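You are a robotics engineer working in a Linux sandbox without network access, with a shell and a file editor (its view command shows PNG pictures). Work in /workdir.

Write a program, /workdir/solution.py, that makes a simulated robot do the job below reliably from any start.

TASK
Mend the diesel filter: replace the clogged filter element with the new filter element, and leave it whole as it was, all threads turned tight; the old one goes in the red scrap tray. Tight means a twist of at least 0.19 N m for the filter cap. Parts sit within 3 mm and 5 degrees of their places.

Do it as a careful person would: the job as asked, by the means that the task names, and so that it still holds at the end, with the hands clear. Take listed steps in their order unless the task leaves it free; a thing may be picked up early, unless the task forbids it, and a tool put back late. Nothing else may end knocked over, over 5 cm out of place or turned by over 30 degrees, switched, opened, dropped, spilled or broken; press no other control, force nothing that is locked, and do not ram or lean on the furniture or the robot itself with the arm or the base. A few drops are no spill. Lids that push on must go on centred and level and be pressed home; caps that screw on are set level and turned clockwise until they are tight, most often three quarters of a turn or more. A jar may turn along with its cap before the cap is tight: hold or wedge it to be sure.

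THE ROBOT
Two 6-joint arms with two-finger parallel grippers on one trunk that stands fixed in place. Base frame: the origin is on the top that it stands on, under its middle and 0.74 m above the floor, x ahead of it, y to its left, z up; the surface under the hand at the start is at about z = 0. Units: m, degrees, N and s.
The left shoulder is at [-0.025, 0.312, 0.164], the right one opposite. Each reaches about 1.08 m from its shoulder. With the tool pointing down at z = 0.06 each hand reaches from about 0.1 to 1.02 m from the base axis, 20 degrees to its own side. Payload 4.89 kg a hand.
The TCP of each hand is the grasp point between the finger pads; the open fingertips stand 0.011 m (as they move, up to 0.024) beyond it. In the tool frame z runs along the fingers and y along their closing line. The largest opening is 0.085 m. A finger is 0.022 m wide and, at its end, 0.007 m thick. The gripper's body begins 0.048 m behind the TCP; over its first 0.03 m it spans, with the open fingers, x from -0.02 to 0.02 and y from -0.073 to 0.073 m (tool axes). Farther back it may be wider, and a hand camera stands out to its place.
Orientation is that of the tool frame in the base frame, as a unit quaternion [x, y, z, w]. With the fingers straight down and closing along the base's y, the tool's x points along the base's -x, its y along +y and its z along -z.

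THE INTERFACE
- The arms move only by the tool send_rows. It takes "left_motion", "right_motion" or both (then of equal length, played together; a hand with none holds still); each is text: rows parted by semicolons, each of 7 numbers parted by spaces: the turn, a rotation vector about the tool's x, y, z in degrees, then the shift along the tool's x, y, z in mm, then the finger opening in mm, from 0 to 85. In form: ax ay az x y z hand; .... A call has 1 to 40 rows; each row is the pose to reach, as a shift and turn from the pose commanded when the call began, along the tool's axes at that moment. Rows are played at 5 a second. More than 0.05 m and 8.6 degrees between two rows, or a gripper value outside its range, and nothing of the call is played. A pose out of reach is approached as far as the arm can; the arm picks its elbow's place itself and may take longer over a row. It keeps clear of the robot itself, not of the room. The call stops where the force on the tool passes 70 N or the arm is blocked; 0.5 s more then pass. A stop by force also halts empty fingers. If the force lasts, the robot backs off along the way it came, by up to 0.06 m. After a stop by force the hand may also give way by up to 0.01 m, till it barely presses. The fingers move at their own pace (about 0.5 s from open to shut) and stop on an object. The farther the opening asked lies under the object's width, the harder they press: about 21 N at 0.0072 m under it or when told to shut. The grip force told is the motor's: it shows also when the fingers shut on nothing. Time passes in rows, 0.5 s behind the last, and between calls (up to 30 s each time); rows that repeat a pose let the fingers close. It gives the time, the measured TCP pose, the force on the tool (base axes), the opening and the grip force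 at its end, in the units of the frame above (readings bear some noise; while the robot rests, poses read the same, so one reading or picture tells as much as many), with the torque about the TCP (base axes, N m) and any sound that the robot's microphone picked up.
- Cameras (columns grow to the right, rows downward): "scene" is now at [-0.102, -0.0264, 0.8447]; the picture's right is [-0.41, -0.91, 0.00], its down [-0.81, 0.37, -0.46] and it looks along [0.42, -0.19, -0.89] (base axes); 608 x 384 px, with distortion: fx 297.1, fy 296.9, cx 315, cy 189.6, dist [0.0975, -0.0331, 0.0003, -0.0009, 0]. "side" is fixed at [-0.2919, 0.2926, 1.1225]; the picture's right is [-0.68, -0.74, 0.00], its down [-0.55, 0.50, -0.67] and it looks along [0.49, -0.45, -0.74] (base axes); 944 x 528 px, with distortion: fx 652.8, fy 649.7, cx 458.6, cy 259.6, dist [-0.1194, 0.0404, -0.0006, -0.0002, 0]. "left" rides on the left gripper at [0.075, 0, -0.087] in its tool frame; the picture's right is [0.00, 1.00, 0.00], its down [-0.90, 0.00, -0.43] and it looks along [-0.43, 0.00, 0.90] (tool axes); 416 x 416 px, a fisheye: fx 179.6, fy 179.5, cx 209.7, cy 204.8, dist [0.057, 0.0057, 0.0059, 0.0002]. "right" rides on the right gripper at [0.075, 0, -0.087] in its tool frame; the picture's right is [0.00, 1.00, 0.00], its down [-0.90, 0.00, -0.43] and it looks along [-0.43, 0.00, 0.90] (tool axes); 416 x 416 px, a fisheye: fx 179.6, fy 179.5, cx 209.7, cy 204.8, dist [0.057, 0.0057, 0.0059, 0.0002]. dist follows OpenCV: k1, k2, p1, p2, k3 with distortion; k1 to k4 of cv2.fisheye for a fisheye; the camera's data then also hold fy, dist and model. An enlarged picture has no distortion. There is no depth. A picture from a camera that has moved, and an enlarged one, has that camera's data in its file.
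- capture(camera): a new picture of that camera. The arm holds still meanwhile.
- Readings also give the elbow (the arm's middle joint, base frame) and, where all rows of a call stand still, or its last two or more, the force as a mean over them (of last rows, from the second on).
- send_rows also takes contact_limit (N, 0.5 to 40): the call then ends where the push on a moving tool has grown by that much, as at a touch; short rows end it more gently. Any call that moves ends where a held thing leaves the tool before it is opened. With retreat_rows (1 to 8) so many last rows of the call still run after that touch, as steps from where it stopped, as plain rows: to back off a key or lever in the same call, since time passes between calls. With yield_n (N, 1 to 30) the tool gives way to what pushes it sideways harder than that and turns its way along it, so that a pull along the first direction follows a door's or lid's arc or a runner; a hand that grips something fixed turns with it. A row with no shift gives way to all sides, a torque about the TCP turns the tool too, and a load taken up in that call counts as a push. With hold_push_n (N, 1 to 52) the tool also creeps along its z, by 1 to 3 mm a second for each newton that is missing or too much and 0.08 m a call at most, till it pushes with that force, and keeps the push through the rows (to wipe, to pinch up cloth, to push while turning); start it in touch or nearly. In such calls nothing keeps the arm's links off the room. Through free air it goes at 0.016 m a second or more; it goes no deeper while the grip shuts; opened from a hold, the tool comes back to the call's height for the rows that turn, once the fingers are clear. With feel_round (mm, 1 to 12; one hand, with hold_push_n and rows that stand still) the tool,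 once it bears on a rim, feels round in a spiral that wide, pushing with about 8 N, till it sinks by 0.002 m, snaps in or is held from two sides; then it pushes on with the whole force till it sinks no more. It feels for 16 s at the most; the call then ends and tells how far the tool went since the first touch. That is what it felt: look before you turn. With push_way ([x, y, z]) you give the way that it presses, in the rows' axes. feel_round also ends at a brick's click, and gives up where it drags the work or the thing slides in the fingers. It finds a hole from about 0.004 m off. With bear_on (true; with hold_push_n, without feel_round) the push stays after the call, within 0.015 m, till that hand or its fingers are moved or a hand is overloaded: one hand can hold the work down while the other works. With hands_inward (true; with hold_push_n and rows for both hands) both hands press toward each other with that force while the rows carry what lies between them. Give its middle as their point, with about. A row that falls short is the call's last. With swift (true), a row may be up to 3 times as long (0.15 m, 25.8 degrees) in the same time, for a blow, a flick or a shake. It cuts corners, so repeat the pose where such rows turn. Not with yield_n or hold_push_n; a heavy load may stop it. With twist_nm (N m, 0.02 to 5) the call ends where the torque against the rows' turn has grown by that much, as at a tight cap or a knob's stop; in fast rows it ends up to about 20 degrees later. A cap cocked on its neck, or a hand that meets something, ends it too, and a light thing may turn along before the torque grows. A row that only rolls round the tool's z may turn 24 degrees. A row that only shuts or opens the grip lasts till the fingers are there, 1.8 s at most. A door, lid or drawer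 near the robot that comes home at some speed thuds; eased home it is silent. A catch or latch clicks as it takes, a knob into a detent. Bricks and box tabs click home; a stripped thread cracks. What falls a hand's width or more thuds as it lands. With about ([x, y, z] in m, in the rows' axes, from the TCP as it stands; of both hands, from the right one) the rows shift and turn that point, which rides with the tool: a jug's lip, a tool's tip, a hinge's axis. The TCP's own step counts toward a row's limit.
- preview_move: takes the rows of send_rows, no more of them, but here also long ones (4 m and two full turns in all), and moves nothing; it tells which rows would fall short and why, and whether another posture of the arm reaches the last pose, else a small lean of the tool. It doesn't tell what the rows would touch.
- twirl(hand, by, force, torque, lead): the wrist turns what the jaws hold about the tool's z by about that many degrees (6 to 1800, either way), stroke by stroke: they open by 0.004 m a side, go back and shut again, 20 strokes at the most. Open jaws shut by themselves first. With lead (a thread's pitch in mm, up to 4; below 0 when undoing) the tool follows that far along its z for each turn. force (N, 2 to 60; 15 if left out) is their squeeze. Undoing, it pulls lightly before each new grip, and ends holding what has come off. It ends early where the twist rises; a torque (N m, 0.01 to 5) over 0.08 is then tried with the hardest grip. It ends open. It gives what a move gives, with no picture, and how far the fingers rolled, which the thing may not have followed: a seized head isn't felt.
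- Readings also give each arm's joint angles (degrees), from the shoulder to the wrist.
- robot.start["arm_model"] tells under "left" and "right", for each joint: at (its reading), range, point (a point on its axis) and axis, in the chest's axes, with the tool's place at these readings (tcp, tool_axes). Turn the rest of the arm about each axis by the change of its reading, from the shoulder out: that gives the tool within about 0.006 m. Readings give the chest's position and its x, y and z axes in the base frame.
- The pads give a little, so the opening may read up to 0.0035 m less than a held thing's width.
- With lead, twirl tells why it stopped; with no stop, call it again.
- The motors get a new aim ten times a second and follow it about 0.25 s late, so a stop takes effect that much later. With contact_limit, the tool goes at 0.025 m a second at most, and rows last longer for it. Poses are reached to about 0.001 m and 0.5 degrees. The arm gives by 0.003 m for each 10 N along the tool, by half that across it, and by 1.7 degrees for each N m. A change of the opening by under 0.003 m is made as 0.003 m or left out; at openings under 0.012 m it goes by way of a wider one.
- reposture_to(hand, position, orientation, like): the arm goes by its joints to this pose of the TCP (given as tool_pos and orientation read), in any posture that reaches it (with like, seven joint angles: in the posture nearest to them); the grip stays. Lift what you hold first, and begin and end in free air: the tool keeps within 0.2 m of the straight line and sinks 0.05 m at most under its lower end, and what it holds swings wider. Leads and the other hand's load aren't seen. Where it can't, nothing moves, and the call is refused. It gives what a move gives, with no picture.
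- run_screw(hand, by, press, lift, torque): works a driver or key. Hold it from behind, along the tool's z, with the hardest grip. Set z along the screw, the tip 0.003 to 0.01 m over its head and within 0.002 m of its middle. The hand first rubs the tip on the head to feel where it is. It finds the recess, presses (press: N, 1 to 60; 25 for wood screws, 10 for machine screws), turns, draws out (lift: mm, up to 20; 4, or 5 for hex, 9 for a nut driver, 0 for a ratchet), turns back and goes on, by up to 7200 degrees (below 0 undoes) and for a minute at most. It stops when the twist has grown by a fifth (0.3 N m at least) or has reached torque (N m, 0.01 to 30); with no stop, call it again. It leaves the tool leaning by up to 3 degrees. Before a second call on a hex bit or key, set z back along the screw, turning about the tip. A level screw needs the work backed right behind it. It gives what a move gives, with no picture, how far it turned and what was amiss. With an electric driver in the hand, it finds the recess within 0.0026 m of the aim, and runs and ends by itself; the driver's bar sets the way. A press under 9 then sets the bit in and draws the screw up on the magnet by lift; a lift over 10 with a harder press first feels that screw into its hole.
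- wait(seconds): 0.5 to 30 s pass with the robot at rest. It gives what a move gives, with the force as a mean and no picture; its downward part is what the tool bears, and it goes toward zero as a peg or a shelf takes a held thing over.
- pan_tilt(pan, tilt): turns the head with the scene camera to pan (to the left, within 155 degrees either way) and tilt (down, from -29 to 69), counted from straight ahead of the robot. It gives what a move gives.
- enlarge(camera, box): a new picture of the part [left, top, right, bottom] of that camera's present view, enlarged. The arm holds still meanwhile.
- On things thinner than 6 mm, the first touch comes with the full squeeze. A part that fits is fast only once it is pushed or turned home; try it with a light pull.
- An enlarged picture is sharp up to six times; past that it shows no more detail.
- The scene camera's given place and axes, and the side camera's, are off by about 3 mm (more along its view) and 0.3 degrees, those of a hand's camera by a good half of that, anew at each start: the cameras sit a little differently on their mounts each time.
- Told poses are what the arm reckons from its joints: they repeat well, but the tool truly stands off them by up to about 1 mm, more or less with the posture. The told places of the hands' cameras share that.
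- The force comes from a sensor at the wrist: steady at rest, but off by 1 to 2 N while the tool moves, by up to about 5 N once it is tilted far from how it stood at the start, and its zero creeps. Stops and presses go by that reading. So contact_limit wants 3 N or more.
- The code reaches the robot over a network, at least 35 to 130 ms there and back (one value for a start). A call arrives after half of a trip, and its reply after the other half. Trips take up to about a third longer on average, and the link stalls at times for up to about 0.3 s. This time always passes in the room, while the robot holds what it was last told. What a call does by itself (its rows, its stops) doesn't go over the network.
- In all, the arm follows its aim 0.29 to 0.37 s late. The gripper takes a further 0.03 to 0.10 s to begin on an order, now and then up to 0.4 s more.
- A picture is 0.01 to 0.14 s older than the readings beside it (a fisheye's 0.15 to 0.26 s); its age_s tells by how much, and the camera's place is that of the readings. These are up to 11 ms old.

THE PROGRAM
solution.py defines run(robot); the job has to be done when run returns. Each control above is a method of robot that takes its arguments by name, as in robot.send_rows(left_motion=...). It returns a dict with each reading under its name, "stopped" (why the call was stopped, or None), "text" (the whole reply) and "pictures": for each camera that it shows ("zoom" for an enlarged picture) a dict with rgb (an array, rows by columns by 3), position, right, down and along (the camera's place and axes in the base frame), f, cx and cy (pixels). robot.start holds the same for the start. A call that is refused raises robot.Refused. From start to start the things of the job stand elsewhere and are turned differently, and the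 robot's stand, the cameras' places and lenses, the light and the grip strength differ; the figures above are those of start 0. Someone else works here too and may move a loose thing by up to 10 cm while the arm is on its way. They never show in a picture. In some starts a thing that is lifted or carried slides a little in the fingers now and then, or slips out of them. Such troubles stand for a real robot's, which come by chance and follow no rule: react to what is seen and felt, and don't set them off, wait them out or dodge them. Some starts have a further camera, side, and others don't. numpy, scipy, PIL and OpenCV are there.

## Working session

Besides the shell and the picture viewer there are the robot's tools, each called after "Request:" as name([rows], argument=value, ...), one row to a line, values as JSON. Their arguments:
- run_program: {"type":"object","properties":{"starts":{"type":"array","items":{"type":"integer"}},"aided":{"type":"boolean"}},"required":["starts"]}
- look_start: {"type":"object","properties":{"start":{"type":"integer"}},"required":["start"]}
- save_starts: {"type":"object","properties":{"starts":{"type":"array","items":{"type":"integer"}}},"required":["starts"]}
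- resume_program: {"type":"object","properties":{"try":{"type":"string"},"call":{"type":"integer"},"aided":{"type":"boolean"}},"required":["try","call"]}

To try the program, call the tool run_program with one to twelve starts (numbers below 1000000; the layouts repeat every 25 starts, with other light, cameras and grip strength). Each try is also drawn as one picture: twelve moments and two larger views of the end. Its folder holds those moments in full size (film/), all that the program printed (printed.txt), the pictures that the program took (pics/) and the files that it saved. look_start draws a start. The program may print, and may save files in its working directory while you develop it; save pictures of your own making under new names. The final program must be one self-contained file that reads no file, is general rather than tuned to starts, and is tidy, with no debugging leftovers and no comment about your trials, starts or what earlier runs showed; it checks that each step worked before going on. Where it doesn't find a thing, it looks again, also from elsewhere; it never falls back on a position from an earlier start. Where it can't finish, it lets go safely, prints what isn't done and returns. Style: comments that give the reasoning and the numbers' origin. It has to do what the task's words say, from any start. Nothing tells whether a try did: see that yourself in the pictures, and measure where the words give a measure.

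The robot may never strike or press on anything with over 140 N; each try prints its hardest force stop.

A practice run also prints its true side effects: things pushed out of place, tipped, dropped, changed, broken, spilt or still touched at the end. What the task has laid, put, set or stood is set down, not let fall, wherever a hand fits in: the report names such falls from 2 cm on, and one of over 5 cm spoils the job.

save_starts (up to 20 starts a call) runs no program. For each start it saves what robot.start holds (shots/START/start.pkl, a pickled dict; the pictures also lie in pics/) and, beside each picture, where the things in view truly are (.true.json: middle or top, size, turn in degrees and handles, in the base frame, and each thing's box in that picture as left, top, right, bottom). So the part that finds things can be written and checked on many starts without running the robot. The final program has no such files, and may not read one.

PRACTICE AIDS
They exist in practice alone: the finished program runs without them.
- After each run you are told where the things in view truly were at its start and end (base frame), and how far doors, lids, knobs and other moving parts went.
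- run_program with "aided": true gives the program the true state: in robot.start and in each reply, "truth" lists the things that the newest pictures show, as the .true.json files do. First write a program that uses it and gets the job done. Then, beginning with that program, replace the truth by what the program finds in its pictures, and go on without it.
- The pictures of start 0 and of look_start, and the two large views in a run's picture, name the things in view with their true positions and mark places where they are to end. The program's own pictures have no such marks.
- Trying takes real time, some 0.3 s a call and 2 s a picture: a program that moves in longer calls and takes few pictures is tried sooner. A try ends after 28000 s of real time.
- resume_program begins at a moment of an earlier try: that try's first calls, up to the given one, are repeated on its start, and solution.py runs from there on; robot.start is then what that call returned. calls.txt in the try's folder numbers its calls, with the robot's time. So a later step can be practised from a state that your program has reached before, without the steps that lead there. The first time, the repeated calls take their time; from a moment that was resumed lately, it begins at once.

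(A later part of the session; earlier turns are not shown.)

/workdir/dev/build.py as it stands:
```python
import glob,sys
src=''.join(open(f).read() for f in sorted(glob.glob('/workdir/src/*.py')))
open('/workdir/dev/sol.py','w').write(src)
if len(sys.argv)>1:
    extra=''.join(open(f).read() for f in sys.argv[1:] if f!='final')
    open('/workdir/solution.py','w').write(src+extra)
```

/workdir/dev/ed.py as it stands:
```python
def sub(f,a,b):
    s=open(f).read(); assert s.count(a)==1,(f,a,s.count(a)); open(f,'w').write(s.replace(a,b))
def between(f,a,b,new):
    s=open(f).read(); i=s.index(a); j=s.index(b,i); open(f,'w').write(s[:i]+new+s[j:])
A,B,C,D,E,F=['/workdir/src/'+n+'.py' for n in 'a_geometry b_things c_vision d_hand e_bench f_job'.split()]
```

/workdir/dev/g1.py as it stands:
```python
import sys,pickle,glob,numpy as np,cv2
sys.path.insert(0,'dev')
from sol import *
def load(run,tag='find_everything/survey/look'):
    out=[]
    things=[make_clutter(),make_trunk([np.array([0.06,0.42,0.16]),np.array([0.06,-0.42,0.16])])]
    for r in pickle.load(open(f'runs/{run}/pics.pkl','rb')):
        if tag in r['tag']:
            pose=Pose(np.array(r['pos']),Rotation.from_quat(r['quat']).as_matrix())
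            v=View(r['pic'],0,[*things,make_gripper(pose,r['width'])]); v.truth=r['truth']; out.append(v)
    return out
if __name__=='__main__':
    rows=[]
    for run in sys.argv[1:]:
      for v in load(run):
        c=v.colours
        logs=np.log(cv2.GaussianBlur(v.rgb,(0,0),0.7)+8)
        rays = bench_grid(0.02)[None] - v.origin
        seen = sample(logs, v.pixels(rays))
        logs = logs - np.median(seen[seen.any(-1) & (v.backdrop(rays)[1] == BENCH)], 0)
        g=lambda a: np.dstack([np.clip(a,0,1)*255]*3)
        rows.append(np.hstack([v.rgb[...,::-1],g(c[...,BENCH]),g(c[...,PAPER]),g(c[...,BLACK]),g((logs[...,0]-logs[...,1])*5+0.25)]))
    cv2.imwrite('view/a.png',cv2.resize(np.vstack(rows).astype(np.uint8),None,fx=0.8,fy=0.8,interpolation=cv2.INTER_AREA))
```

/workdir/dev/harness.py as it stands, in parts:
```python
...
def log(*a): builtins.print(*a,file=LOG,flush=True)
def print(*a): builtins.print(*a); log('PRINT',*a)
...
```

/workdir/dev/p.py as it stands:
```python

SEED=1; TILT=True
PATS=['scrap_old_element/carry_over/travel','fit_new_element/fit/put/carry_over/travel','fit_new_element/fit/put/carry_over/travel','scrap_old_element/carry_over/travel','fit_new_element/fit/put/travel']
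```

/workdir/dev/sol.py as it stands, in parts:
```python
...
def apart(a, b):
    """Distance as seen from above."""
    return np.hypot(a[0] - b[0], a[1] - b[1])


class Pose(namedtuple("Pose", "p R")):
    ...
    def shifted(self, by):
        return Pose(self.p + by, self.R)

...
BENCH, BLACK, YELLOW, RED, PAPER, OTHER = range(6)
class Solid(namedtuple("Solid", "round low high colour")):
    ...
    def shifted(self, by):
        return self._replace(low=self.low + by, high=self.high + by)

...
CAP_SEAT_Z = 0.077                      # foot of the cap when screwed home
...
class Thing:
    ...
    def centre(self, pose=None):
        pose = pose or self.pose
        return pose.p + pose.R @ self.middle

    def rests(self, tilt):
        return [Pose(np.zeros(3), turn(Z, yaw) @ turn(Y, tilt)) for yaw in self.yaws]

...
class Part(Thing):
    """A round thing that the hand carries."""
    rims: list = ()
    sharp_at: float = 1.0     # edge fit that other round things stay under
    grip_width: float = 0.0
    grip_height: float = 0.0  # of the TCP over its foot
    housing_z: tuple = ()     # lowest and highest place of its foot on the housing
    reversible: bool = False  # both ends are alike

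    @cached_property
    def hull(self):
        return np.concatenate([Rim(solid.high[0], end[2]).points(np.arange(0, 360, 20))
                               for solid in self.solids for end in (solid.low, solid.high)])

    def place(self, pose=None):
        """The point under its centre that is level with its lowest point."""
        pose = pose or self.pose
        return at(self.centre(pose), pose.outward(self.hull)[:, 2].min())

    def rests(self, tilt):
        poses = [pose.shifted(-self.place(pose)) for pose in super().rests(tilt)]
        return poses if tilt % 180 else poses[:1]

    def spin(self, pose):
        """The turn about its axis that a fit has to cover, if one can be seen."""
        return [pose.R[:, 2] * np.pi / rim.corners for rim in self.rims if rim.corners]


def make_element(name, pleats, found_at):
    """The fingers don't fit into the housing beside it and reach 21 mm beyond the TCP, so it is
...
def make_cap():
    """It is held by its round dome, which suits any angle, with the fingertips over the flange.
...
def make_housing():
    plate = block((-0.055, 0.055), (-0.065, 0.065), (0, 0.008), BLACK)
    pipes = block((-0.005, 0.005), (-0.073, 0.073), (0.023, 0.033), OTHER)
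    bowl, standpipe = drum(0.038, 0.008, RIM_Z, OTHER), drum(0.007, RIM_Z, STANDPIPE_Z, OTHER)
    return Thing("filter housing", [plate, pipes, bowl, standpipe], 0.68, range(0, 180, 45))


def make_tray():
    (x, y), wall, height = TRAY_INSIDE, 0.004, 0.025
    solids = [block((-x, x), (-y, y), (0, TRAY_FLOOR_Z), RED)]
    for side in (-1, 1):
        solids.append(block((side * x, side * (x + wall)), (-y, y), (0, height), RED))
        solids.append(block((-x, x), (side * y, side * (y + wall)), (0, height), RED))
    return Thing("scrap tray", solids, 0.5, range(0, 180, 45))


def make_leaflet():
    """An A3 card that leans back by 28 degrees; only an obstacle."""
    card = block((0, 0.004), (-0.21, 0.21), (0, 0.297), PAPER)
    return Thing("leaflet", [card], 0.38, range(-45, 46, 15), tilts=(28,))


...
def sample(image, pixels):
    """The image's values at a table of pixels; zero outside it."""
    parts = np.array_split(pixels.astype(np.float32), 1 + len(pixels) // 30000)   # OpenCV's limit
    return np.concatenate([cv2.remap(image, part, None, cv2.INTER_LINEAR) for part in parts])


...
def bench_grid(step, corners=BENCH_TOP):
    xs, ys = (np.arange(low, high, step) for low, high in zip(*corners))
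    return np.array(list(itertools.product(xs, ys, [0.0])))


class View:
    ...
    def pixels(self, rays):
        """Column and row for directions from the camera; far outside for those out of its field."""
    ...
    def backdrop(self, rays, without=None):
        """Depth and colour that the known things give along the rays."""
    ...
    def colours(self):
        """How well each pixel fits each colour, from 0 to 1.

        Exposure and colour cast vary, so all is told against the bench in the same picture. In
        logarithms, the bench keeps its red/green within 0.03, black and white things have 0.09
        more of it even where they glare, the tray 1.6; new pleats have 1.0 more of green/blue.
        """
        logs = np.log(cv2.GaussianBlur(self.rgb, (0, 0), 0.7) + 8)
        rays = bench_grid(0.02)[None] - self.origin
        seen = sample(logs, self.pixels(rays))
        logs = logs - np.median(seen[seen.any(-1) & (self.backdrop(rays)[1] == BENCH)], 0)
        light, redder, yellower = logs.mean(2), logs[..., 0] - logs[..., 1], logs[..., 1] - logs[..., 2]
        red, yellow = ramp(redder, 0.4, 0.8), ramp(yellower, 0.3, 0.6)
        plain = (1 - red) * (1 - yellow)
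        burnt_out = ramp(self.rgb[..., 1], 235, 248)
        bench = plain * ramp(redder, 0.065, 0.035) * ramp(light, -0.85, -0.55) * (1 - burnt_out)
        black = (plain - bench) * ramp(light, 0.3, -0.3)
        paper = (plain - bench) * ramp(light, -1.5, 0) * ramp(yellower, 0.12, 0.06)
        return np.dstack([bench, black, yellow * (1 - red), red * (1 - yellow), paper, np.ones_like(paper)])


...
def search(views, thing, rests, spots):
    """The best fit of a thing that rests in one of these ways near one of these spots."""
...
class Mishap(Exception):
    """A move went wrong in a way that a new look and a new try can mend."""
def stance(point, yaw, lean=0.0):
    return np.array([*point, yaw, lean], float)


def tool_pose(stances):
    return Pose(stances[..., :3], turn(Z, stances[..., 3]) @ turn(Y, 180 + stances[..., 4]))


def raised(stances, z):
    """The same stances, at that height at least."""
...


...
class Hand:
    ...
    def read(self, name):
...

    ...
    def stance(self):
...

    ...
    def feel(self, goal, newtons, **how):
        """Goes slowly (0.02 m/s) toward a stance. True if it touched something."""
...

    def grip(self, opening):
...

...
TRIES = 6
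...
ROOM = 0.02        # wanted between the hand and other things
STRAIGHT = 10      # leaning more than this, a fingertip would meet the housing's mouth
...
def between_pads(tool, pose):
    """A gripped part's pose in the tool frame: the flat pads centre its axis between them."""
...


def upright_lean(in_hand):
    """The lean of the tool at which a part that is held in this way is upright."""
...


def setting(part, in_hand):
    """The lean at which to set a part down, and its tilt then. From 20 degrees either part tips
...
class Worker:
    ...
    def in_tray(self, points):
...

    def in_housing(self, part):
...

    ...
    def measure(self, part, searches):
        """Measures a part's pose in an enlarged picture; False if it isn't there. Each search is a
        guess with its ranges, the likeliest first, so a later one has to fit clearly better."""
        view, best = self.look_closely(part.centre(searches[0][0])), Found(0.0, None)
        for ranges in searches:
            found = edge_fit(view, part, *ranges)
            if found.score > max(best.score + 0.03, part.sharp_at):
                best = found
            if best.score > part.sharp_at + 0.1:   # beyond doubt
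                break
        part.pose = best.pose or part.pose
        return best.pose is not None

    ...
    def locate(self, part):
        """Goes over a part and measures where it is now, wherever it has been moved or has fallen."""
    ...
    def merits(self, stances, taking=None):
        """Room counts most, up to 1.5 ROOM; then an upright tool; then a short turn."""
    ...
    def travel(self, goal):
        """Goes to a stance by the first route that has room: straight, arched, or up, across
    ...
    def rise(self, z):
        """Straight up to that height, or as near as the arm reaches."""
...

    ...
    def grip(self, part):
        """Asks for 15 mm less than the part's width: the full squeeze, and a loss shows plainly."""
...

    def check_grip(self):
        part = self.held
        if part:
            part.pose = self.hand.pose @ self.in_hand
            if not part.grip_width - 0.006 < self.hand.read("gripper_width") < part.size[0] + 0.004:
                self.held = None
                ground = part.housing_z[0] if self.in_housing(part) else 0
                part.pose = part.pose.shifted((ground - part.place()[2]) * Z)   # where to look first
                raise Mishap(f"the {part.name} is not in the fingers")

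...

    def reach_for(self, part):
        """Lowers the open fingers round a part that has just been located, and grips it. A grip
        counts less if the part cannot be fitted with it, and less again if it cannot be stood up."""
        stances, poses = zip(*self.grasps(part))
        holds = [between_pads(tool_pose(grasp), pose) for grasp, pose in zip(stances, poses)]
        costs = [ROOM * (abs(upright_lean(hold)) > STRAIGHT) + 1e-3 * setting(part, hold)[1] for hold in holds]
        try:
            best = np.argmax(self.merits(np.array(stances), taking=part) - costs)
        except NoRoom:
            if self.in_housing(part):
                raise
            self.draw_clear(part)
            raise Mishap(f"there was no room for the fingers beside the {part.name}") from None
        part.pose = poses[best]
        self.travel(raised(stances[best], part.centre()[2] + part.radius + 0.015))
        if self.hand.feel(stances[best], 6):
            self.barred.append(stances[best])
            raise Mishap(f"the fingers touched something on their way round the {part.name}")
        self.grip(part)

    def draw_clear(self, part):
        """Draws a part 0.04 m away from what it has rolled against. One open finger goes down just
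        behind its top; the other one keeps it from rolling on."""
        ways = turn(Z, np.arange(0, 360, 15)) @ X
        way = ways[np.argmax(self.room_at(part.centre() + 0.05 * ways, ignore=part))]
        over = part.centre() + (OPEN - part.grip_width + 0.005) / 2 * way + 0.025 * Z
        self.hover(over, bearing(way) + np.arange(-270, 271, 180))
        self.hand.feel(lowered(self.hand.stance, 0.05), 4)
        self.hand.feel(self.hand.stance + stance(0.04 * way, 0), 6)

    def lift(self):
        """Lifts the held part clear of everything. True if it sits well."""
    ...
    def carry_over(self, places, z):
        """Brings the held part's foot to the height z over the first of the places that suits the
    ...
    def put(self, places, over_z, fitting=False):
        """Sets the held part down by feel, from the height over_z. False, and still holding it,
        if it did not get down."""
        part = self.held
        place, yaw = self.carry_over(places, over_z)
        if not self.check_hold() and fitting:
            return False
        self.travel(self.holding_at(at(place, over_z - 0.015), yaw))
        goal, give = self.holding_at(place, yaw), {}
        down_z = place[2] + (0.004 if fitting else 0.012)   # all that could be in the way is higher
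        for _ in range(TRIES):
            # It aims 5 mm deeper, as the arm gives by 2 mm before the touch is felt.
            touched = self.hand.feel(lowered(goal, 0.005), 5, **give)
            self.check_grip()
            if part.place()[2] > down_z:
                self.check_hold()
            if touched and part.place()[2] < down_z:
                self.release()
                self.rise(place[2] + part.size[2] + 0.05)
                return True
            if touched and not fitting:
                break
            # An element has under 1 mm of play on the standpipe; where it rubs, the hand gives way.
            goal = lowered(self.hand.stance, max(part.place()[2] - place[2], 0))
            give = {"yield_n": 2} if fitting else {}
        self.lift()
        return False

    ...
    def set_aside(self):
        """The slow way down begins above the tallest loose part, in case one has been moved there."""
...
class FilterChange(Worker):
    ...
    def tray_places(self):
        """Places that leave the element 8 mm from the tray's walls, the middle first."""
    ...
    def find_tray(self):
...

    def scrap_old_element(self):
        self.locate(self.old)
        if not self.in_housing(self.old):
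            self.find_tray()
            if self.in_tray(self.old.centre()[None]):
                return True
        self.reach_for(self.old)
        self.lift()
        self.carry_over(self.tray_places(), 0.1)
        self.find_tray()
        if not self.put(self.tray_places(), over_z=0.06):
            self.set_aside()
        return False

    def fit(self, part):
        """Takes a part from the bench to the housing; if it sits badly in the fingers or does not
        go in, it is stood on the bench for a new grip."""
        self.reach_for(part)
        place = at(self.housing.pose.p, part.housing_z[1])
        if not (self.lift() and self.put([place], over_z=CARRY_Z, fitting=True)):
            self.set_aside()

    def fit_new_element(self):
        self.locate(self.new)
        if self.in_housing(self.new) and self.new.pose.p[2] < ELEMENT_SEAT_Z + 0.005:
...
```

View /workdir/view/a.png

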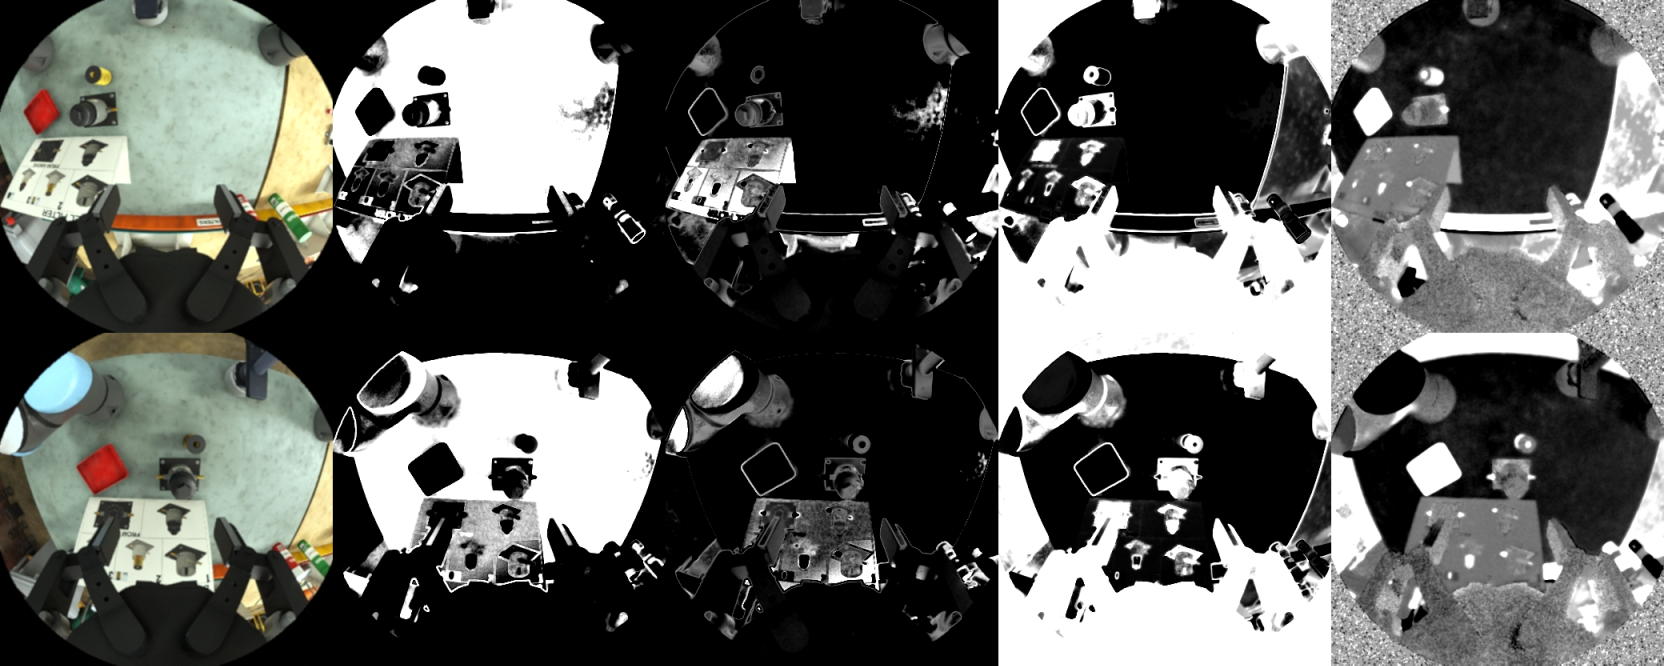

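```bash
cd /workdir && export OMP_NUM_THREADS=1 && cat > dev/g2.py <<'EOF'
import sys; sys.path.insert(0,'dev')
from g1 import *
import re
runs={}
for f in sorted(glob.glob('runs/0*/pics.pkl')):
    if int(f[5:8])>=17: runs[int(re.search(r'start(\d+)',f).group(1))]=f[5:-9]
np.set_printoptions(precision=3,suppress=True,linewidth=200)
for s,run in sorted(runs.items()):
    vs=load(run)[:2]
    L=open(f'runs/{run}/log.txt').read()
    out=[]
    for v in vs:
        logs=np.log(cv2.GaussianBlur(v.rgb,(0,0),0.7)+8)
        rays = bench_grid(0.02)[None] - v.origin
        seen = sample(logs, v.pixels(rays)); ok=seen.any(-1) & (v.backdrop(rays)[1] == BENCH); q=seen[ok]
        old=np.median(q,0); red=q[:,0]-q[:,1]; yel=q[:,1]-q[:,2]; m=np.median(red); my=np.median(yel)
        b=np.abs(red-m)<0.04
        pap=(red-m>0.04)&(red-m<0.2)&(q.mean(1)>np.median(q.mean(1))-0.2)&(yel-my<0.2)
        out.append('bias %+.3f frac %.2f bench %s paper r %s y %s l %.2f G %3.0f'%(old[0]-old[1]-m,b.mean(),np.percentile(red[b]-m,[2,98]),np.percentile(red[pap]-m,[50]),np.percentile(yel[pap]-my,[50]),np.median(q[pap].mean(1))-np.median(q.mean(1)),np.exp(old[1])-8))
    print(s,' | '.join(out))
EOF
timeout 500 python3 dev/g2.py
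```

```text
0 bias -0.001 frac 0.77 bench [-0.029  0.028] paper r [0.077] y [-0.008] l 0.33 G 163 | bias +0.001 frac 0.76 bench [-0.035  0.017] paper r [0.071] y [-0.006] l 0.30 G 147
1 bias +0.005 frac 0.82 bench [-0.02  0.02] paper r [0.099] y [-0.009] l 0.50 G 139 | bias +0.008 frac 0.84 bench [-0.024  0.02 ] paper r [0.094] y [-0.004] l 0.30 G 136
2 bias +0.008 frac 0.81 bench [-0.023  0.017] paper r [0.085] y [-0.002] l 0.28 G 169 | bias +0.016 frac 0.79 bench [-0.028  0.013] paper r [0.08] y [-0.001] l 0.27 G 168
3 bias +0.009 frac 0.81 bench [-0.032  0.018] paper r [0.088] y [-0.009] l 0.31 G 166 | bias +0.013 frac 0.80 bench [-0.035  0.017] paper r [0.081] y [-0.006] l 0.28 G 159
4 bias +0.009 frac 0.78 bench [-0.028  0.015] paper r [0.09] y [-0.011] l 0.35 G 154 | bias +0.003 frac 0.77 bench [-0.033  0.018] paper r [0.083] y [-0.01] l 0.35 G 160
5 bias +0.011 frac 0.81 bench [-0.022  0.026] paper r [0.078] y [-0.02] l 0.45 G 129 | bias +0.008 frac 0.83 bench [-0.029  0.021] paper r [0.073] y [-0.013] l 0.42 G 134
6 bias +0.023 frac 0.79 bench [-0.024  0.021] paper r [0.09] y [0.007] l 0.32 G 134 | bias +0.010 frac 0.78 bench [-0.031  0.015] paper r [0.084] y [0.01] l 0.30 G 133
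7 bias +0.023 frac 0.75 bench [-0.03   0.026] paper r [0.087] y [-0.01] l 0.41 G 121 | bias +0.019 frac 0.75 bench [-0.033  0.021] paper r [0.083] y [-0.009] l 0.39 G 114
8 bias +0.009 frac 0.82 bench [-0.028  0.02 ] paper r [0.088] y [-0.002] l 0.31 G 132 | bias +0.001 frac 0.79 bench [-0.036  0.021] paper r [0.079] y [0.004] l 0.27 G 132
9 bias +0.010 frac 0.82 bench [-0.031  0.023] paper r [0.101] y [0.012] l 0.31 G 143 | bias +0.006 frac 0.81 bench [-0.036  0.021] paper r [0.093] y [0.016] l 0.29 G 142
10 bias +0.010 frac 0.83 bench [-0.021  0.02 ] paper r [0.097] y [-0.002] l 0.43 G 130 | bias +0.009 frac 0.84 bench [-0.027  0.02 ] paper r [0.092] y [0.003] l 0.40 G 133
11 bias +0.016 frac 0.81 bench [-0.024  0.019] paper r [0.089] y [-0.01] l 0.41 G 126 | bias +0.013 frac 0.80 bench [-0.03   0.016] paper r [0.082] y [-0.006] l 0.38 G 126
12 bias +0.006 frac 0.84 bench [-0.021  0.021] paper r [0.088] y [-0.014] l 0.37 G 138 | bias +0.002 frac 0.84 bench [-0.028  0.024] paper r [0.085] y [-0.012] l 0.40 G 135
13 bias +0.023 frac 0.84 bench [-0.035  0.024] paper r [0.08] y [-0.] l 0.37 G 171 | bias -0.008 frac 0.80 bench [-0.037  0.028] paper r [0.079] y [0.003] l 0.35 G 160
14 bias +0.032 frac 0.79 bench [-0.035  0.038] paper r [0.061] y [-0.001] l 0.30 G 182 | bias +0.008 frac 0.81 bench [-0.037  0.034] paper r [0.056] y [0.003] l 0.21 G 185
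15 bias +0.012 frac 0.85 bench [-0.023  0.02 ] paper r [0.082] y [-0.019] l 0.42 G 133 | bias +0.009 frac 0.84 bench [-0.026  0.02 ] paper r [0.077] y [-0.014] l 0.35 G 135
16 bias +0.028 frac 0.71 bench [-0.036  0.016] paper r [0.091] y [-0.01] l 0.30 G 131 | bias +0.023 frac 0.68 bench [-0.037  0.019] paper r [0.082] y [-0.009] l 0.28 G 140
17 bias +0.007 frac 0.82 bench [-0.025  0.017] paper r [0.093] y [-0.002] l 0.32 G 135 | bias +0.017 frac 0.82 bench [-0.032  0.019] paper r [0.086] y [-0.002] l 0.35 G 123
18 bias +0.007 frac 0.76 bench [-0.033  0.028] paper r [0.074] y [0.003] l 0.31 G 176 | bias -0.000 frac 0.78 bench [-0.036  0.025] paper r [0.062] y [0.005] l 0.28 G 185
19 bias +0.009 frac 0.85 bench [-0.026  0.019] paper r [0.092] y [-0.016] l 0.46 G 145 | bias +0.007 frac 0.87 bench [-0.03   0.023] paper r [0.09] y [-0.007] l 0.21 G 143
26 bias +0.010 frac 0.83 bench [-0.02   0.021] paper r [0.093] y [-0.013] l 0.45 G 123 | bias +0.006 frac 0.85 bench [-0.025  0.021] paper r [0.089] y [-0.008] l 0.24 G 110
27 bias +0.009 frac 0.81 bench [-0.03   0.021] paper r [0.087] y [0.001] l 0.29 G 133 | bias +0.009 frac 0.79 bench [-0.035  0.023] paper r [0.078] y [0.004] l 0.24 G 150
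28 bias +0.010 frac 0.81 bench [-0.029  0.018] paper r [0.098] y [0.004] l 0.35 G 140 | bias +0.008 frac 0.80 bench [-0.034  0.021] paper r [0.091] y [0.007] l 0.32 G 126
29 bias +0.012 frac 0.78 bench [-0.025  0.018] paper r [0.093] y [-0.009] l 0.38 G 139 | bias +0.013 frac 0.77 bench [-0.031  0.017] paper r [0.084] y [-0.006] l 0.36 G 159
30 bias +0.002 frac 0.81 bench [-0.028  0.025] paper r [0.104] y [0.001] l 0.46 G 151 | bias +0.002 frac 0.83 bench [-0.031  0.026] paper r [0.127] y [-0.031] l 0.38 G 179
31 bias +0.033 frac 0.78 bench [-0.025  0.018] paper r [0.088] y [-0.] l 0.31 G 124 | bias +0.018 frac 0.78 bench [-0.031  0.016] paper r [0.08] y [0.002] l 0.31 G 122
32 bias +0.004 frac 0.75 bench [-0.033  0.022] paper r [0.097] y [0.003] l 0.30 G 143 | bias +0.001 frac 0.74 bench [-0.038  0.017] paper r [0.09] y [0.005] l 0.27 G 141
33 bias +0.010 frac 0.82 bench [-0.029  0.021] paper r [0.096] y [-0.007] l 0.36 G 156 | bias +0.005 frac 0.81 bench [-0.035  0.025] paper r [0.088] y [-0.004] l 0.34 G 145
34 bias +0.014 frac 0.82 bench [-0.031  0.023] paper r [0.097] y [-0.009] l 0.39 G 110 | bias +0.005 frac 0.81 bench [-0.034  0.023] paper r [0.089] y [-0.006] l 0.38 G 123
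35 bias +0.008 frac 0.85 bench [-0.023  0.028] paper r [0.074] y [-0.025] l 0.39 G 153 | bias +0.010 frac 0.84 bench [-0.028  0.022] paper r [0.063] y [-0.021] l 0.35 G 162
36 bias +0.011 frac 0.81 bench [-0.027  0.017] paper r [0.082] y [-0.008] l 0.36 G 139 | bias +0.023 frac 0.80 bench [-0.033  0.015] paper r [0.077] y [-0.004] l 0.35 G 147
37 bias +0.006 frac 0.84 bench [-0.03   0.022] paper r [0.082] y [-0.019] l 0.36 G 141 | bias -0.011 frac 0.85 bench [-0.037  0.026] paper r [0.074] y [-0.017] l 0.36 G 148
38 bias +0.023 frac 0.84 bench [-0.021  0.021] paper r [0.1] y [-0.012] l 0.39 G 109 | bias +0.020 frac 0.83 bench [-0.024  0.02 ] paper r [0.098] y [-0.008] l 0.40 G 116
39 bias +0.012 frac 0.75 bench [-0.032  0.019] paper r [0.095] y [-0.008] l 0.40 G 133 | bias +0.007 frac 0.75 bench [-0.036  0.019] paper r [0.088] y [-0.007] l 0.39 G 144
40 bias +0.014 frac 0.85 bench [-0.024  0.017] paper r [0.081] y [-0.018] l 0.44 G 138 | bias -0.001 frac 0.84 bench [-0.031  0.021] paper r [0.076] y [-0.014] l 0.37 G 140
41 bias +0.029 frac 0.73 bench [-0.025  0.015] paper r [0.078] y [-0.006] l 0.23 G 190 | bias +0.028 frac 0.73 bench [-0.031  0.023] paper r [0.07] y [-0.002] l 0.22 G 183
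42 bias +0.021 frac 0.82 bench [-0.025  0.019] paper r [0.08] y [-0.009] l 0.26 G 155 | bias +0.012 frac 0.82 bench [-0.031  0.016] paper r [0.074] y [-0.005] l 0.23 G 177
```

```bash
cd /workdir && export OMP_NUM_THREADS=1 && PYTHONPATH=dev python3 - <<'EOF'
from ed import *
sub(C,'''        rays = bench_grid(0.02)[None] - self.origin
        seen = sample(logs, self.pixels(rays))
        logs = logs - np.median(seen[seen.any(-1) & (self.backdrop(rays)[1] == BENCH)], 0)
        light, redder, yellower = logs.mean(2), logs[..., 0] - logs[..., 1], logs[..., 1] - logs[..., 2]
''','''        tones = np.dstack([logs.mean(2), -np.diff(logs)])
        rays = bench_grid(0.02)[None] - self.origin
        seen = sample(tones, self.pixels(rays))
        bench_tone = np.median(seen[seen.any(-1) & (self.backdrop(rays)[1] == BENCH)], 0)
        light, redder, yellower = np.moveaxis(tones - bench_tone, -1, 0)
''')
EOF
python3 dev/build.py && cat > dev/g3.py <<'EOF'
import sys; sys.path.insert(0,'dev')
from g1 import *
import re
runs={}
for f in sorted(glob.glob('runs/0*/pics.pkl')):
    if int(f[5:8])>=17: runs[int(re.search(r'start(\d+)',f).group(1))]=f[5:-9]
np.set_printoptions(precision=3,suppress=True,linewidth=200)
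for s,run in sorted(runs.items())[int(sys.argv[1])::2]:
    vs=load(run)[:2]
    h,cap=make_housing(),make_cap()
    closed=replace(h,solids=h.solids+[q.shifted(CAP_SEAT_Z*Z) for q in cap.solids])
    ts=[make_tray(),make_leaflet(),closed,make_element('new',YELLOW,0.38)]
    for v in vs: v.things=v.things+ts
    out=[]
    for t in ts:
        spots=bench_grid(t.radius/4)
        f=search(vs,t,t.rests(t.tilts[0]),spots)
        g=search(vs,t,t.rests(t.tilts[0]),spots[apart(spots.T,t.centre(f.pose))>(0.3 if t.name=='leaflet' else 0.16)])
        t.pose=f.pose
        out.append('%s %.2f (%.2f d%.2f)'%(t.name[-7:],f.score,g.score,apart(t.centre(g.pose),t.centre())))
    print(s,' | '.join(out),flush=True)
EOF
(timeout 560 python3 dev/g3.py 0 > /tmp/a.txt &  timeout 560 python3 dev/g3.py 1 > /tmp/b.txt; wait); sort -n /tmp/a.txt /tmp/b.txt
```

```text
0 ap tray 0.82 (0.12 d0.72) | leaflet 0.74 (0.74 d0.00) | housing 0.91 (0.38 d0.42) | new 0.63 (0.17 d0.22)
1 ap tray 0.78 (0.78 d0.00) | leaflet 0.80 (0.74 d0.16) | housing 0.90 (0.36 d0.56) | new 0.56 (0.08 d0.20)
2 ap tray 0.81 (0.66 d0.00) | leaflet 0.69 (0.54 d0.18) | housing 0.89 (0.35 d0.46) | new 0.63 (0.12 d0.22)
3 ap tray 0.78 (0.06 d0.84) | leaflet 0.73 (0.59 d0.14) | housing 0.89 (0.37 d0.46) | new 0.63 (0.08 d0.53)
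4 ap tray 0.80 (0.06 d0.82) | leaflet 0.69 (0.55 d0.12) | housing 0.88 (0.35 d0.45) | new 0.47 (0.10 d0.32)
5 ap tray 0.79 (0.79 d0.00) | leaflet 0.75 (0.71 d0.16) | housing 0.91 (0.35 d0.31) | new 0.64 (0.08 d0.20)
6 ap tray 0.82 (0.12 d0.70) | leaflet 0.76 (0.77 d0.00) | housing 0.85 (0.35 d0.49) | new 0.61 (0.07 d0.49)
7 ap tray 0.85 (0.11 d0.74) | leaflet 0.73 (0.73 d0.00) | housing 0.94 (0.38 d0.43) | new 0.72 (0.16 d0.24)
8 ap tray 0.77 (0.06 d0.73) | leaflet 0.71 (0.57 d0.14) | housing 0.88 (0.37 d0.46) | new 0.63 (0.11 d0.19)
9 ap tray 0.74 (0.06 d0.82) | leaflet 0.78 (0.78 d0.00) | housing 0.92 (0.52 d0.31) | new 0.65 (0.08 d0.53)
10 ap tray 0.83 (0.06 d0.70) | leaflet 0.79 (0.78 d0.00) | housing 0.92 (0.33 d0.55) | new 0.61 (0.15 d0.32)
11 ap tray 0.79 (0.06 d0.81) | leaflet 0.67 (0.54 d0.14) | housing 0.83 (0.36 d0.45) | new 0.62 (0.07 d0.50)
12 ap tray 0.73 (0.73 d0.00) | leaflet 0.80 (0.62 d0.18) | housing 0.84 (0.33 d0.56) | new 0.60 (0.07 d0.47)
13 ap tray 0.80 (0.06 d0.32) | leaflet 0.77 (0.76 d0.00) | housing 0.85 (0.33 d0.57) | new 0.62 (0.08 d0.45)
14 ap tray 0.74 (0.41 d0.08) | leaflet 0.67 (0.67 d0.00) | housing 0.88 (0.36 d0.46) | new 0.59 (0.08 d0.58)
15 ap tray 0.81 (0.06 d0.67) | leaflet 0.77 (0.64 d0.18) | housing 0.92 (0.36 d0.55) | new 0.48 (0.08 d0.28)
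16 ap tray 0.78 (0.06 d0.81) | leaflet 0.61 (0.51 d0.15) | housing 0.83 (0.38 d0.47) | new 0.67 (0.08 d0.41)
17 ap tray 0.78 (0.78 d0.00) | leaflet 0.76 (0.61 d0.16) | housing 0.86 (0.54 d0.30) | new 0.68 (0.07 d0.49)
18 ap tray 0.72 (0.30 d0.15) | leaflet 0.76 (0.75 d0.00) | housing 0.87 (0.42 d0.24) | new 0.71 (0.13 d0.17)
19 ap tray 0.84 (0.06 d0.77) | leaflet 0.77 (0.76 d0.00) | housing 0.90 (0.33 d0.54) | new 0.67 (0.07 d0.52)
26 ap tray 0.79 (0.79 d0.00) | leaflet 0.77 (0.71 d0.16) | housing 0.88 (0.33 d0.54) | new 0.60 (0.09 d0.34)
27 ap tray 0.82 (0.06 d0.83) | leaflet 0.67 (0.54 d0.17) | housing 0.93 (0.36 d0.47) | new 0.68 (0.12 d0.22)
28 ap tray 0.78 (0.06 d0.85) | leaflet 0.73 (0.58 d0.16) | housing 0.90 (0.37 d0.47) | new 0.63 (0.07 d0.53)
29 ap tray 0.80 (0.80 d0.00) | leaflet 0.68 (0.55 d0.12) | housing 0.90 (0.36 d0.46) | new 0.55 (0.11 d0.33)
30 ap tray 0.79 (0.79 d0.00) | leaflet 0.75 (0.75 d0.01) | housing 0.91 (0.40 d0.38) | new 0.66 (0.08 d0.19)
31 ap tray 0.82 (0.11 d0.70) | leaflet 0.75 (0.75 d0.00) | housing 0.87 (0.41 d0.50) | new 0.66 (0.14 d0.16)
32 ap tray 0.83 (0.14 d0.75) | leaflet 0.75 (0.75 d0.00) | housing 0.91 (0.39 d0.44) | new 0.61 (0.21 d0.23)
33 ap tray 0.77 (0.06 d0.81) | leaflet 0.72 (0.57 d0.13) | housing 0.90 (0.38 d0.47) | new 0.66 (0.10 d0.19)
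34 ap tray 0.75 (0.06 d0.82) | leaflet 0.78 (0.78 d0.00) | housing 0.92 (0.53 d0.32) | new 0.67 (0.07 d0.51)
35 ap tray 0.82 (0.82 d0.00) | leaflet 0.63 (0.57 d0.17) | housing 0.90 (0.34 d0.55) | new 0.63 (0.17 d0.32)
36 ap tray 0.79 (0.06 d0.82) | leaflet 0.67 (0.67 d0.00) | housing 0.85 (0.38 d0.47) | new 0.65 (0.07 d0.50)
37 ap tray 0.73 (0.73 d0.00) | leaflet 0.80 (0.62 d0.18) | housing 0.82 (0.35 d0.54) | new 0.58 (0.07 d0.45)
38 ap tray 0.81 (0.81 d0.00) | leaflet 0.75 (0.74 d0.00) | housing 0.93 (0.39 d0.38) | new 0.72 (0.08 d0.16)
39 ap tray 0.71 (0.71 d0.00) | leaflet 0.65 (0.65 d0.00) | housing 0.90 (0.58 d0.30) | new 0.62 (0.07 d0.57)
40 ap tray 0.82 (0.06 d0.67) | leaflet 0.78 (0.64 d0.19) | housing 0.91 (0.35 d0.54) | new 0.45 (0.07 d0.71)
41 ap tray 0.77 (0.06 d0.85) | leaflet 0.60 (0.51 d0.15) | housing 0.79 (0.38 d0.45) | new 0.62 (0.07 d0.41)
42 ap tray 0.80 (0.80 d0.00) | leaflet 0.75 (0.60 d0.17) | housing 0.86 (0.37 d0.47) | new 0.65 (0.07 d0.50)
```

```bash
cd /workdir && export OMP_NUM_THREADS=1 && PYTHONPATH=dev python3 - <<'EOF'
from ed import *
sub(B,'''    reversible: bool = False  # both ends are alike
''','''    reversible: bool = False  # both ends are alike
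    fell: bool = False        # to where it is, instead of being set down
''')
sub(B,'solids, 0.5, range(0, 180, 45))','solids, 0.55, range(0, 180, 45))')
sub(E,'''            if found.score > max(best.score + 0.03, part.sharp_at):
''','''            sunk = part.place(found.pose)[2] < -0.005
            if found.score > max(best.score + 0.03, part.sharp_at) and not sunk:
''')
sub(E,'''                self.held = None
                ground =''','''                self.held, part.fell = None, True
                ground =''')
sub(E,'''            if touched and part.place()[2] < down_z:
''','''            if touched and part.place()[2] < down_z:
                part.fell = False
''')
between(E,'    def reach_for(self, part):','    def draw_clear(self, part):','''    def best_grasp(self, part, nudges=TRIES):
        """A grasp counts less if the part cannot be fitted with it, and less again if it cannot be
        stood up with it. Where the fingers have no room, room is made."""
        grasps = self.grasps(part)
        holds = [between_pads(tool_pose(grasp), pose) for grasp, pose in grasps]
        costs = [ROOM * (abs(upright_lean(hold)) > STRAIGHT) + 1e-3 * setting(part, hold)[1] for hold in holds]
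        try:
            return grasps[np.argmax(self.merits(np.array([grasp for grasp, _ in grasps]), taking=part) - costs)]
        except NoRoom:
            if self.in_housing(part) or not nudges:
                raise
        self.draw_clear(part)
        self.locate(part)
        return self.best_grasp(part, nudges - 1)

    def reach_for(self, part):
        """Lowers the open fingers round a part that has just been located, and grips it."""
        grasp, part.pose = self.best_grasp(part)
        self.travel(raised(grasp, part.centre()[2] + part.radius + 0.015))
        if self.hand.feel(grasp, 6):
            self.barred.append(grasp)
            raise Mishap(f"the fingers touched something on their way round the {part.name}")
        self.grip(part)

''')
sub(E,'''        self.hand.feel(self.hand.stance + stance(0.04 * way, 0), 6)
''','''        self.hand.feel(self.hand.stance + stance(0.04 * way, 0), 6)
        self.rise(part.size[2] + 0.05)
''')
between(F,'    def scrap_old_element(self):','    def fit(self, part):','''    def scrap_old_element(self):
        """If it has fallen into the tray it is taken up and stood there, unless the hand has no room."""
        old = self.old
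        self.locate(old)
        if not self.in_housing(old):
            self.find_tray()
        if self.in_tray(old.centre()[None]) and not old.fell:
            return True
        try:
            self.reach_for(old)
        except NoRoom:
            if self.in_tray(old.centre()[None]):
                return True
            raise
        self.lift()
        if abs(upright_lean(self.in_hand)) < 30:   # leaning more, the camera sees the tray badly
            self.carry_over(self.tray_places(), 0.1)
            self.find_tray()
            if self.put(self.tray_places(), over_z=0.06):
                return False
        self.set_aside()
        return False

''')
EOF
python3 dev/build.py dev/harness.py dev/x3.py dev/p.py
```

```text
(no output)
```

Request:
run_program(starts=[3,6,10,11,12,18], aided=true)

```text
start 3: the program ran to its end; ended at 322 s after 171 calls; force stops 0; side effects: df old was dropped, not set down; picture: runs/029_start3/film.png
truly, at the start (base frame, m): new filter element middle [0.248, -0.046, 0.043], turned -21.0 degrees; filter cap middle [0.31, -0.18, 0.111], turned -90.0 degrees; red scrap tray top [0.392, -0.386, 0.004], turned -111.0 degrees; leaflet middle [0.604, -0.23, 0.133], turned -88.0 degrees; sealed diesel additive bottle middle [0.7, -0.68, 0.11], turned -70.0 degrees; scrap tray middle [0.392, -0.386, 0.013], turned -111.0 degrees
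truly, at the end (base frame, m): new filter element middle [0.31, -0.18, 0.073], turned -24.0 degrees; filter cap middle [0.31, -0.18, 0.111], turned 28.0 degrees; clogged filter element middle [0.392, -0.39, 0.047], turned -102.0 degrees; red scrap tray top [0.392, -0.386, 0.004], turned -111.0 degrees
INJECTED in scrap_old_element/carry_over/travel
Trying again: the clogged element is not in the fingers.
The cap is home, tightened with 0.61 N m.
The filter is mended.

start 6: the program ran to its end; ended at 460 s after 227 calls; force stops 0; side effects: df old was dropped, not set down; picture: runs/029_start6/film.png
truly, at the start (base frame, m): new filter element middle [0.159, -0.069, 0.043], turned -126.0 degrees; filter cap middle [0.26, -0.13, 0.111], turned -90.0 degrees; red scrap tray top [0.331, -0.33, 0.004], turned -78.0 degrees; sealed diesel additive bottle middle [0.65, -0.63, 0.11], turned -70.0 degrees; leaflet middle [0.565, -0.252, 0.133], turned -80.0 degrees; scrap tray middle [0.331, -0.33, 0.013], turned -78.0 degrees
truly, at the end (base frame, m): new filter element middle [0.26, -0.13, 0.073], turned -130.0 degrees; filter cap middle [0.26, -0.13, 0.111], turned 31.0 degrees; clogged filter element middle [0.334, -0.33, 0.047], turned 154.0 degrees; red scrap tray top [0.332, -0.33, 0.004], turned -78.0 degrees
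INJECTED in scrap_old_element/carry_over/travel
Trying again: the clogged element is not in the fingers.
The cap is home, tightened with 0.49 N m.
The filter is mended.

start 10: the program ran to its end; ended at 930 s after 404 calls; force stops 0; side effects: df old was dropped, not set down; picture: runs/029_start10/film.png
truly, at the start (base frame, m): new filter element middle [0.381, 0.193, 0.043], turned 125.0 degrees; filter cap middle [0.31, -0.08, 0.111], turned -90.0 degrees; red scrap tray top [0.347, -0.271, 0.004], turned -124.0 degrees; leaflet middle [0.624, -0.068, 0.133], turned -97.0 degrees; scrap tray middle [0.347, -0.271, 0.013], turned -124.0 degrees; brake cleaner can middle [0.69, 0.47, 0.108], turned -112.0 degrees
truly, at the end (base frame, m): new filter element middle [0.381, 0.193, 0.043], turned 125.0 degrees; filter cap middle [0.3, 0.09, 0.034], turned 34.0 degrees; clogged filter element middle [0.177, -0.35, 0.025], turned 55.0 degrees; red scrap tray top [0.347, -0.271, 0.004], turned -124.0 degrees; scrap tray middle [0.347, -0.271, 0.013], turned -124.0 degrees
INJECTED in scrap_old_element/carry_over/travel
Trying again: the clogged element is not in the fingers.
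Trying again: the clogged element is not in the fingers.
Trying again: the clogged element is not in the fingers.
Trying again: the clogged element is not in the fingers.
Trying again: the clogged element is not in the fingers.
Trying again: the clogged element is not in the fingers.
Trying again: the clogged element is not in the fingers.
Trying again: the clogged element is not in the fingers.
Trying again: the clogged element is not in the fingers.
Trying again: the clogged element is not in the fingers.
Trying again: the clogged element is not in the fingers.
Trying again: the clogged element is not in the fingers.
Trying again: the clogged element is not in the fingers.
Trying again: the clogged element is not in the fingers.
Trying again: the clogged element is not in the fingers.
Trying again: the clogged element is not in the fingers.
Trying again: the clogged element is not in the fingers.
Trying again: the clogged element is not in the fingers.
Trying again: the clogged element is not in the fingers.
Trying again: the clogged element is not in the fingers.
Trying again: the clogged element is not in the fingers.
Trying again: the clogged element is not in the fingers.
Trying again: the clogged element is not in the fingers.
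Trying again: the clogged element is not in the fingers.
Stopped: too many tries. Not done: putting the clogged element in the scrap tray; fitting the new element; screwing the cap tight; taking the hand away.

start 11: the program ran to its end; ended at 451 s after 218 calls; force stops 0; side effects: none; picture: runs/029_start11/film.png
truly, at the start (base frame, m): new filter element middle [0.421, -0.157, 0.043], turned -161.0 degrees; filter cap middle [0.31, -0.18, 0.111], turned -90.0 degrees; red scrap tray top [0.314, -0.381, 0.004], turned -73.0 degrees; scrap tray middle [0.314, -0.381, 0.013], turned -73.0 degrees; leaflet middle [0.602, -0.243, 0.133], turned -98.0 degrees; sealed diesel additive bottle middle [0.7, -0.68, 0.11], turned -70.0 degrees
truly, at the end (base frame, m): 
INJECTED in scrap_old_element/carry_over/travel
Trying again: the clogged element is not in the fingers.
The cap is home, tightened with 0.75 N m.
The filter is mended.

start 12: the program ran to its end; ended at 410 s after 194 calls; force stops 0; side effects: df old was dropped, not set down; picture: runs/029_start12/film.png
truly, at the start (base frame, m): new filter element middle [0.193, -0.1, 0.043], turned 65.0 degrees; filter cap middle [0.31, -0.08, 0.111], turned -90.0 degrees; red scrap tray top [0.187, -0.244, 0.004], turned -93.0 degrees; sealed diesel additive bottle middle [0.7, -0.58, 0.11], turned -70.0 degrees; leaflet middle [0.635, -0.13, 0.133], turned -89.0 degrees; scrap tray middle [0.187, -0.244, 0.013], turned -93.0 degrees; silicone can middle [0.88, -0.45, 0.108], turned 69.0 degrees
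truly, at the end (base frame, m): new filter element middle [0.309, -0.081, 0.073], turned 66.0 degrees; filter cap middle [0.31, -0.08, 0.111], turned 29.0 degrees; clogged filter element middle [0.184, -0.247, 0.047], turned 62.0 degrees; red scrap tray top [0.187, -0.244, 0.004], turned -93.0 degrees; leaflet middle [0.635, -0.13, 0.133], turned -89.0 degrees
INJECTED in scrap_old_element/carry_over/travel
Trying again: the clogged element is not in the fingers.
The cap is home, tightened with 0.55 N m.
The filter is mended.

start 18: the program ran to its end; ended at 412 s after 205 calls; force stops 0; side effects: none; picture: runs/029_start18/film.png
truly, at the start (base frame, m): new filter element middle [0.072, -0.184, 0.043], turned 148.0 degrees; filter cap middle [0.21, -0.18, 0.111], turned -90.0 degrees; red scrap tray top [0.232, -0.375, 0.004], turned -113.0 degrees; sealed diesel additive bottle middle [0.6, -0.68, 0.11], turned -70.0 degrees; silicone can middle [0.78, -0.55, 0.108], turned 69.0 degrees; leaflet middle [0.537, -0.264, 0.133], turned -87.0 degrees; leaflet middle [0.841, -0.03, 0.133], turned 90.0 degrees; brake cleaner can middle [0.59, 0.37, 0.108], turned -112.0 degrees
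truly, at the end (base frame, m): new filter element middle [0.209, -0.18, 0.073], turned 150.0 degrees; filter cap middle [0.21, -0.18, 0.111], turned 28.0 degrees; clogged filter element middle [0.244, -0.379, 0.047], turned -102.0 degrees; red scrap tray top [0.232, -0.376, 0.004], turned -113.0 degrees
INJECTED in scrap_old_element/carry_over/travel
Trying again: the clogged element is not in the fingers.
The cap is home, tightened with 0.97 N m.
The filter is mended.
```

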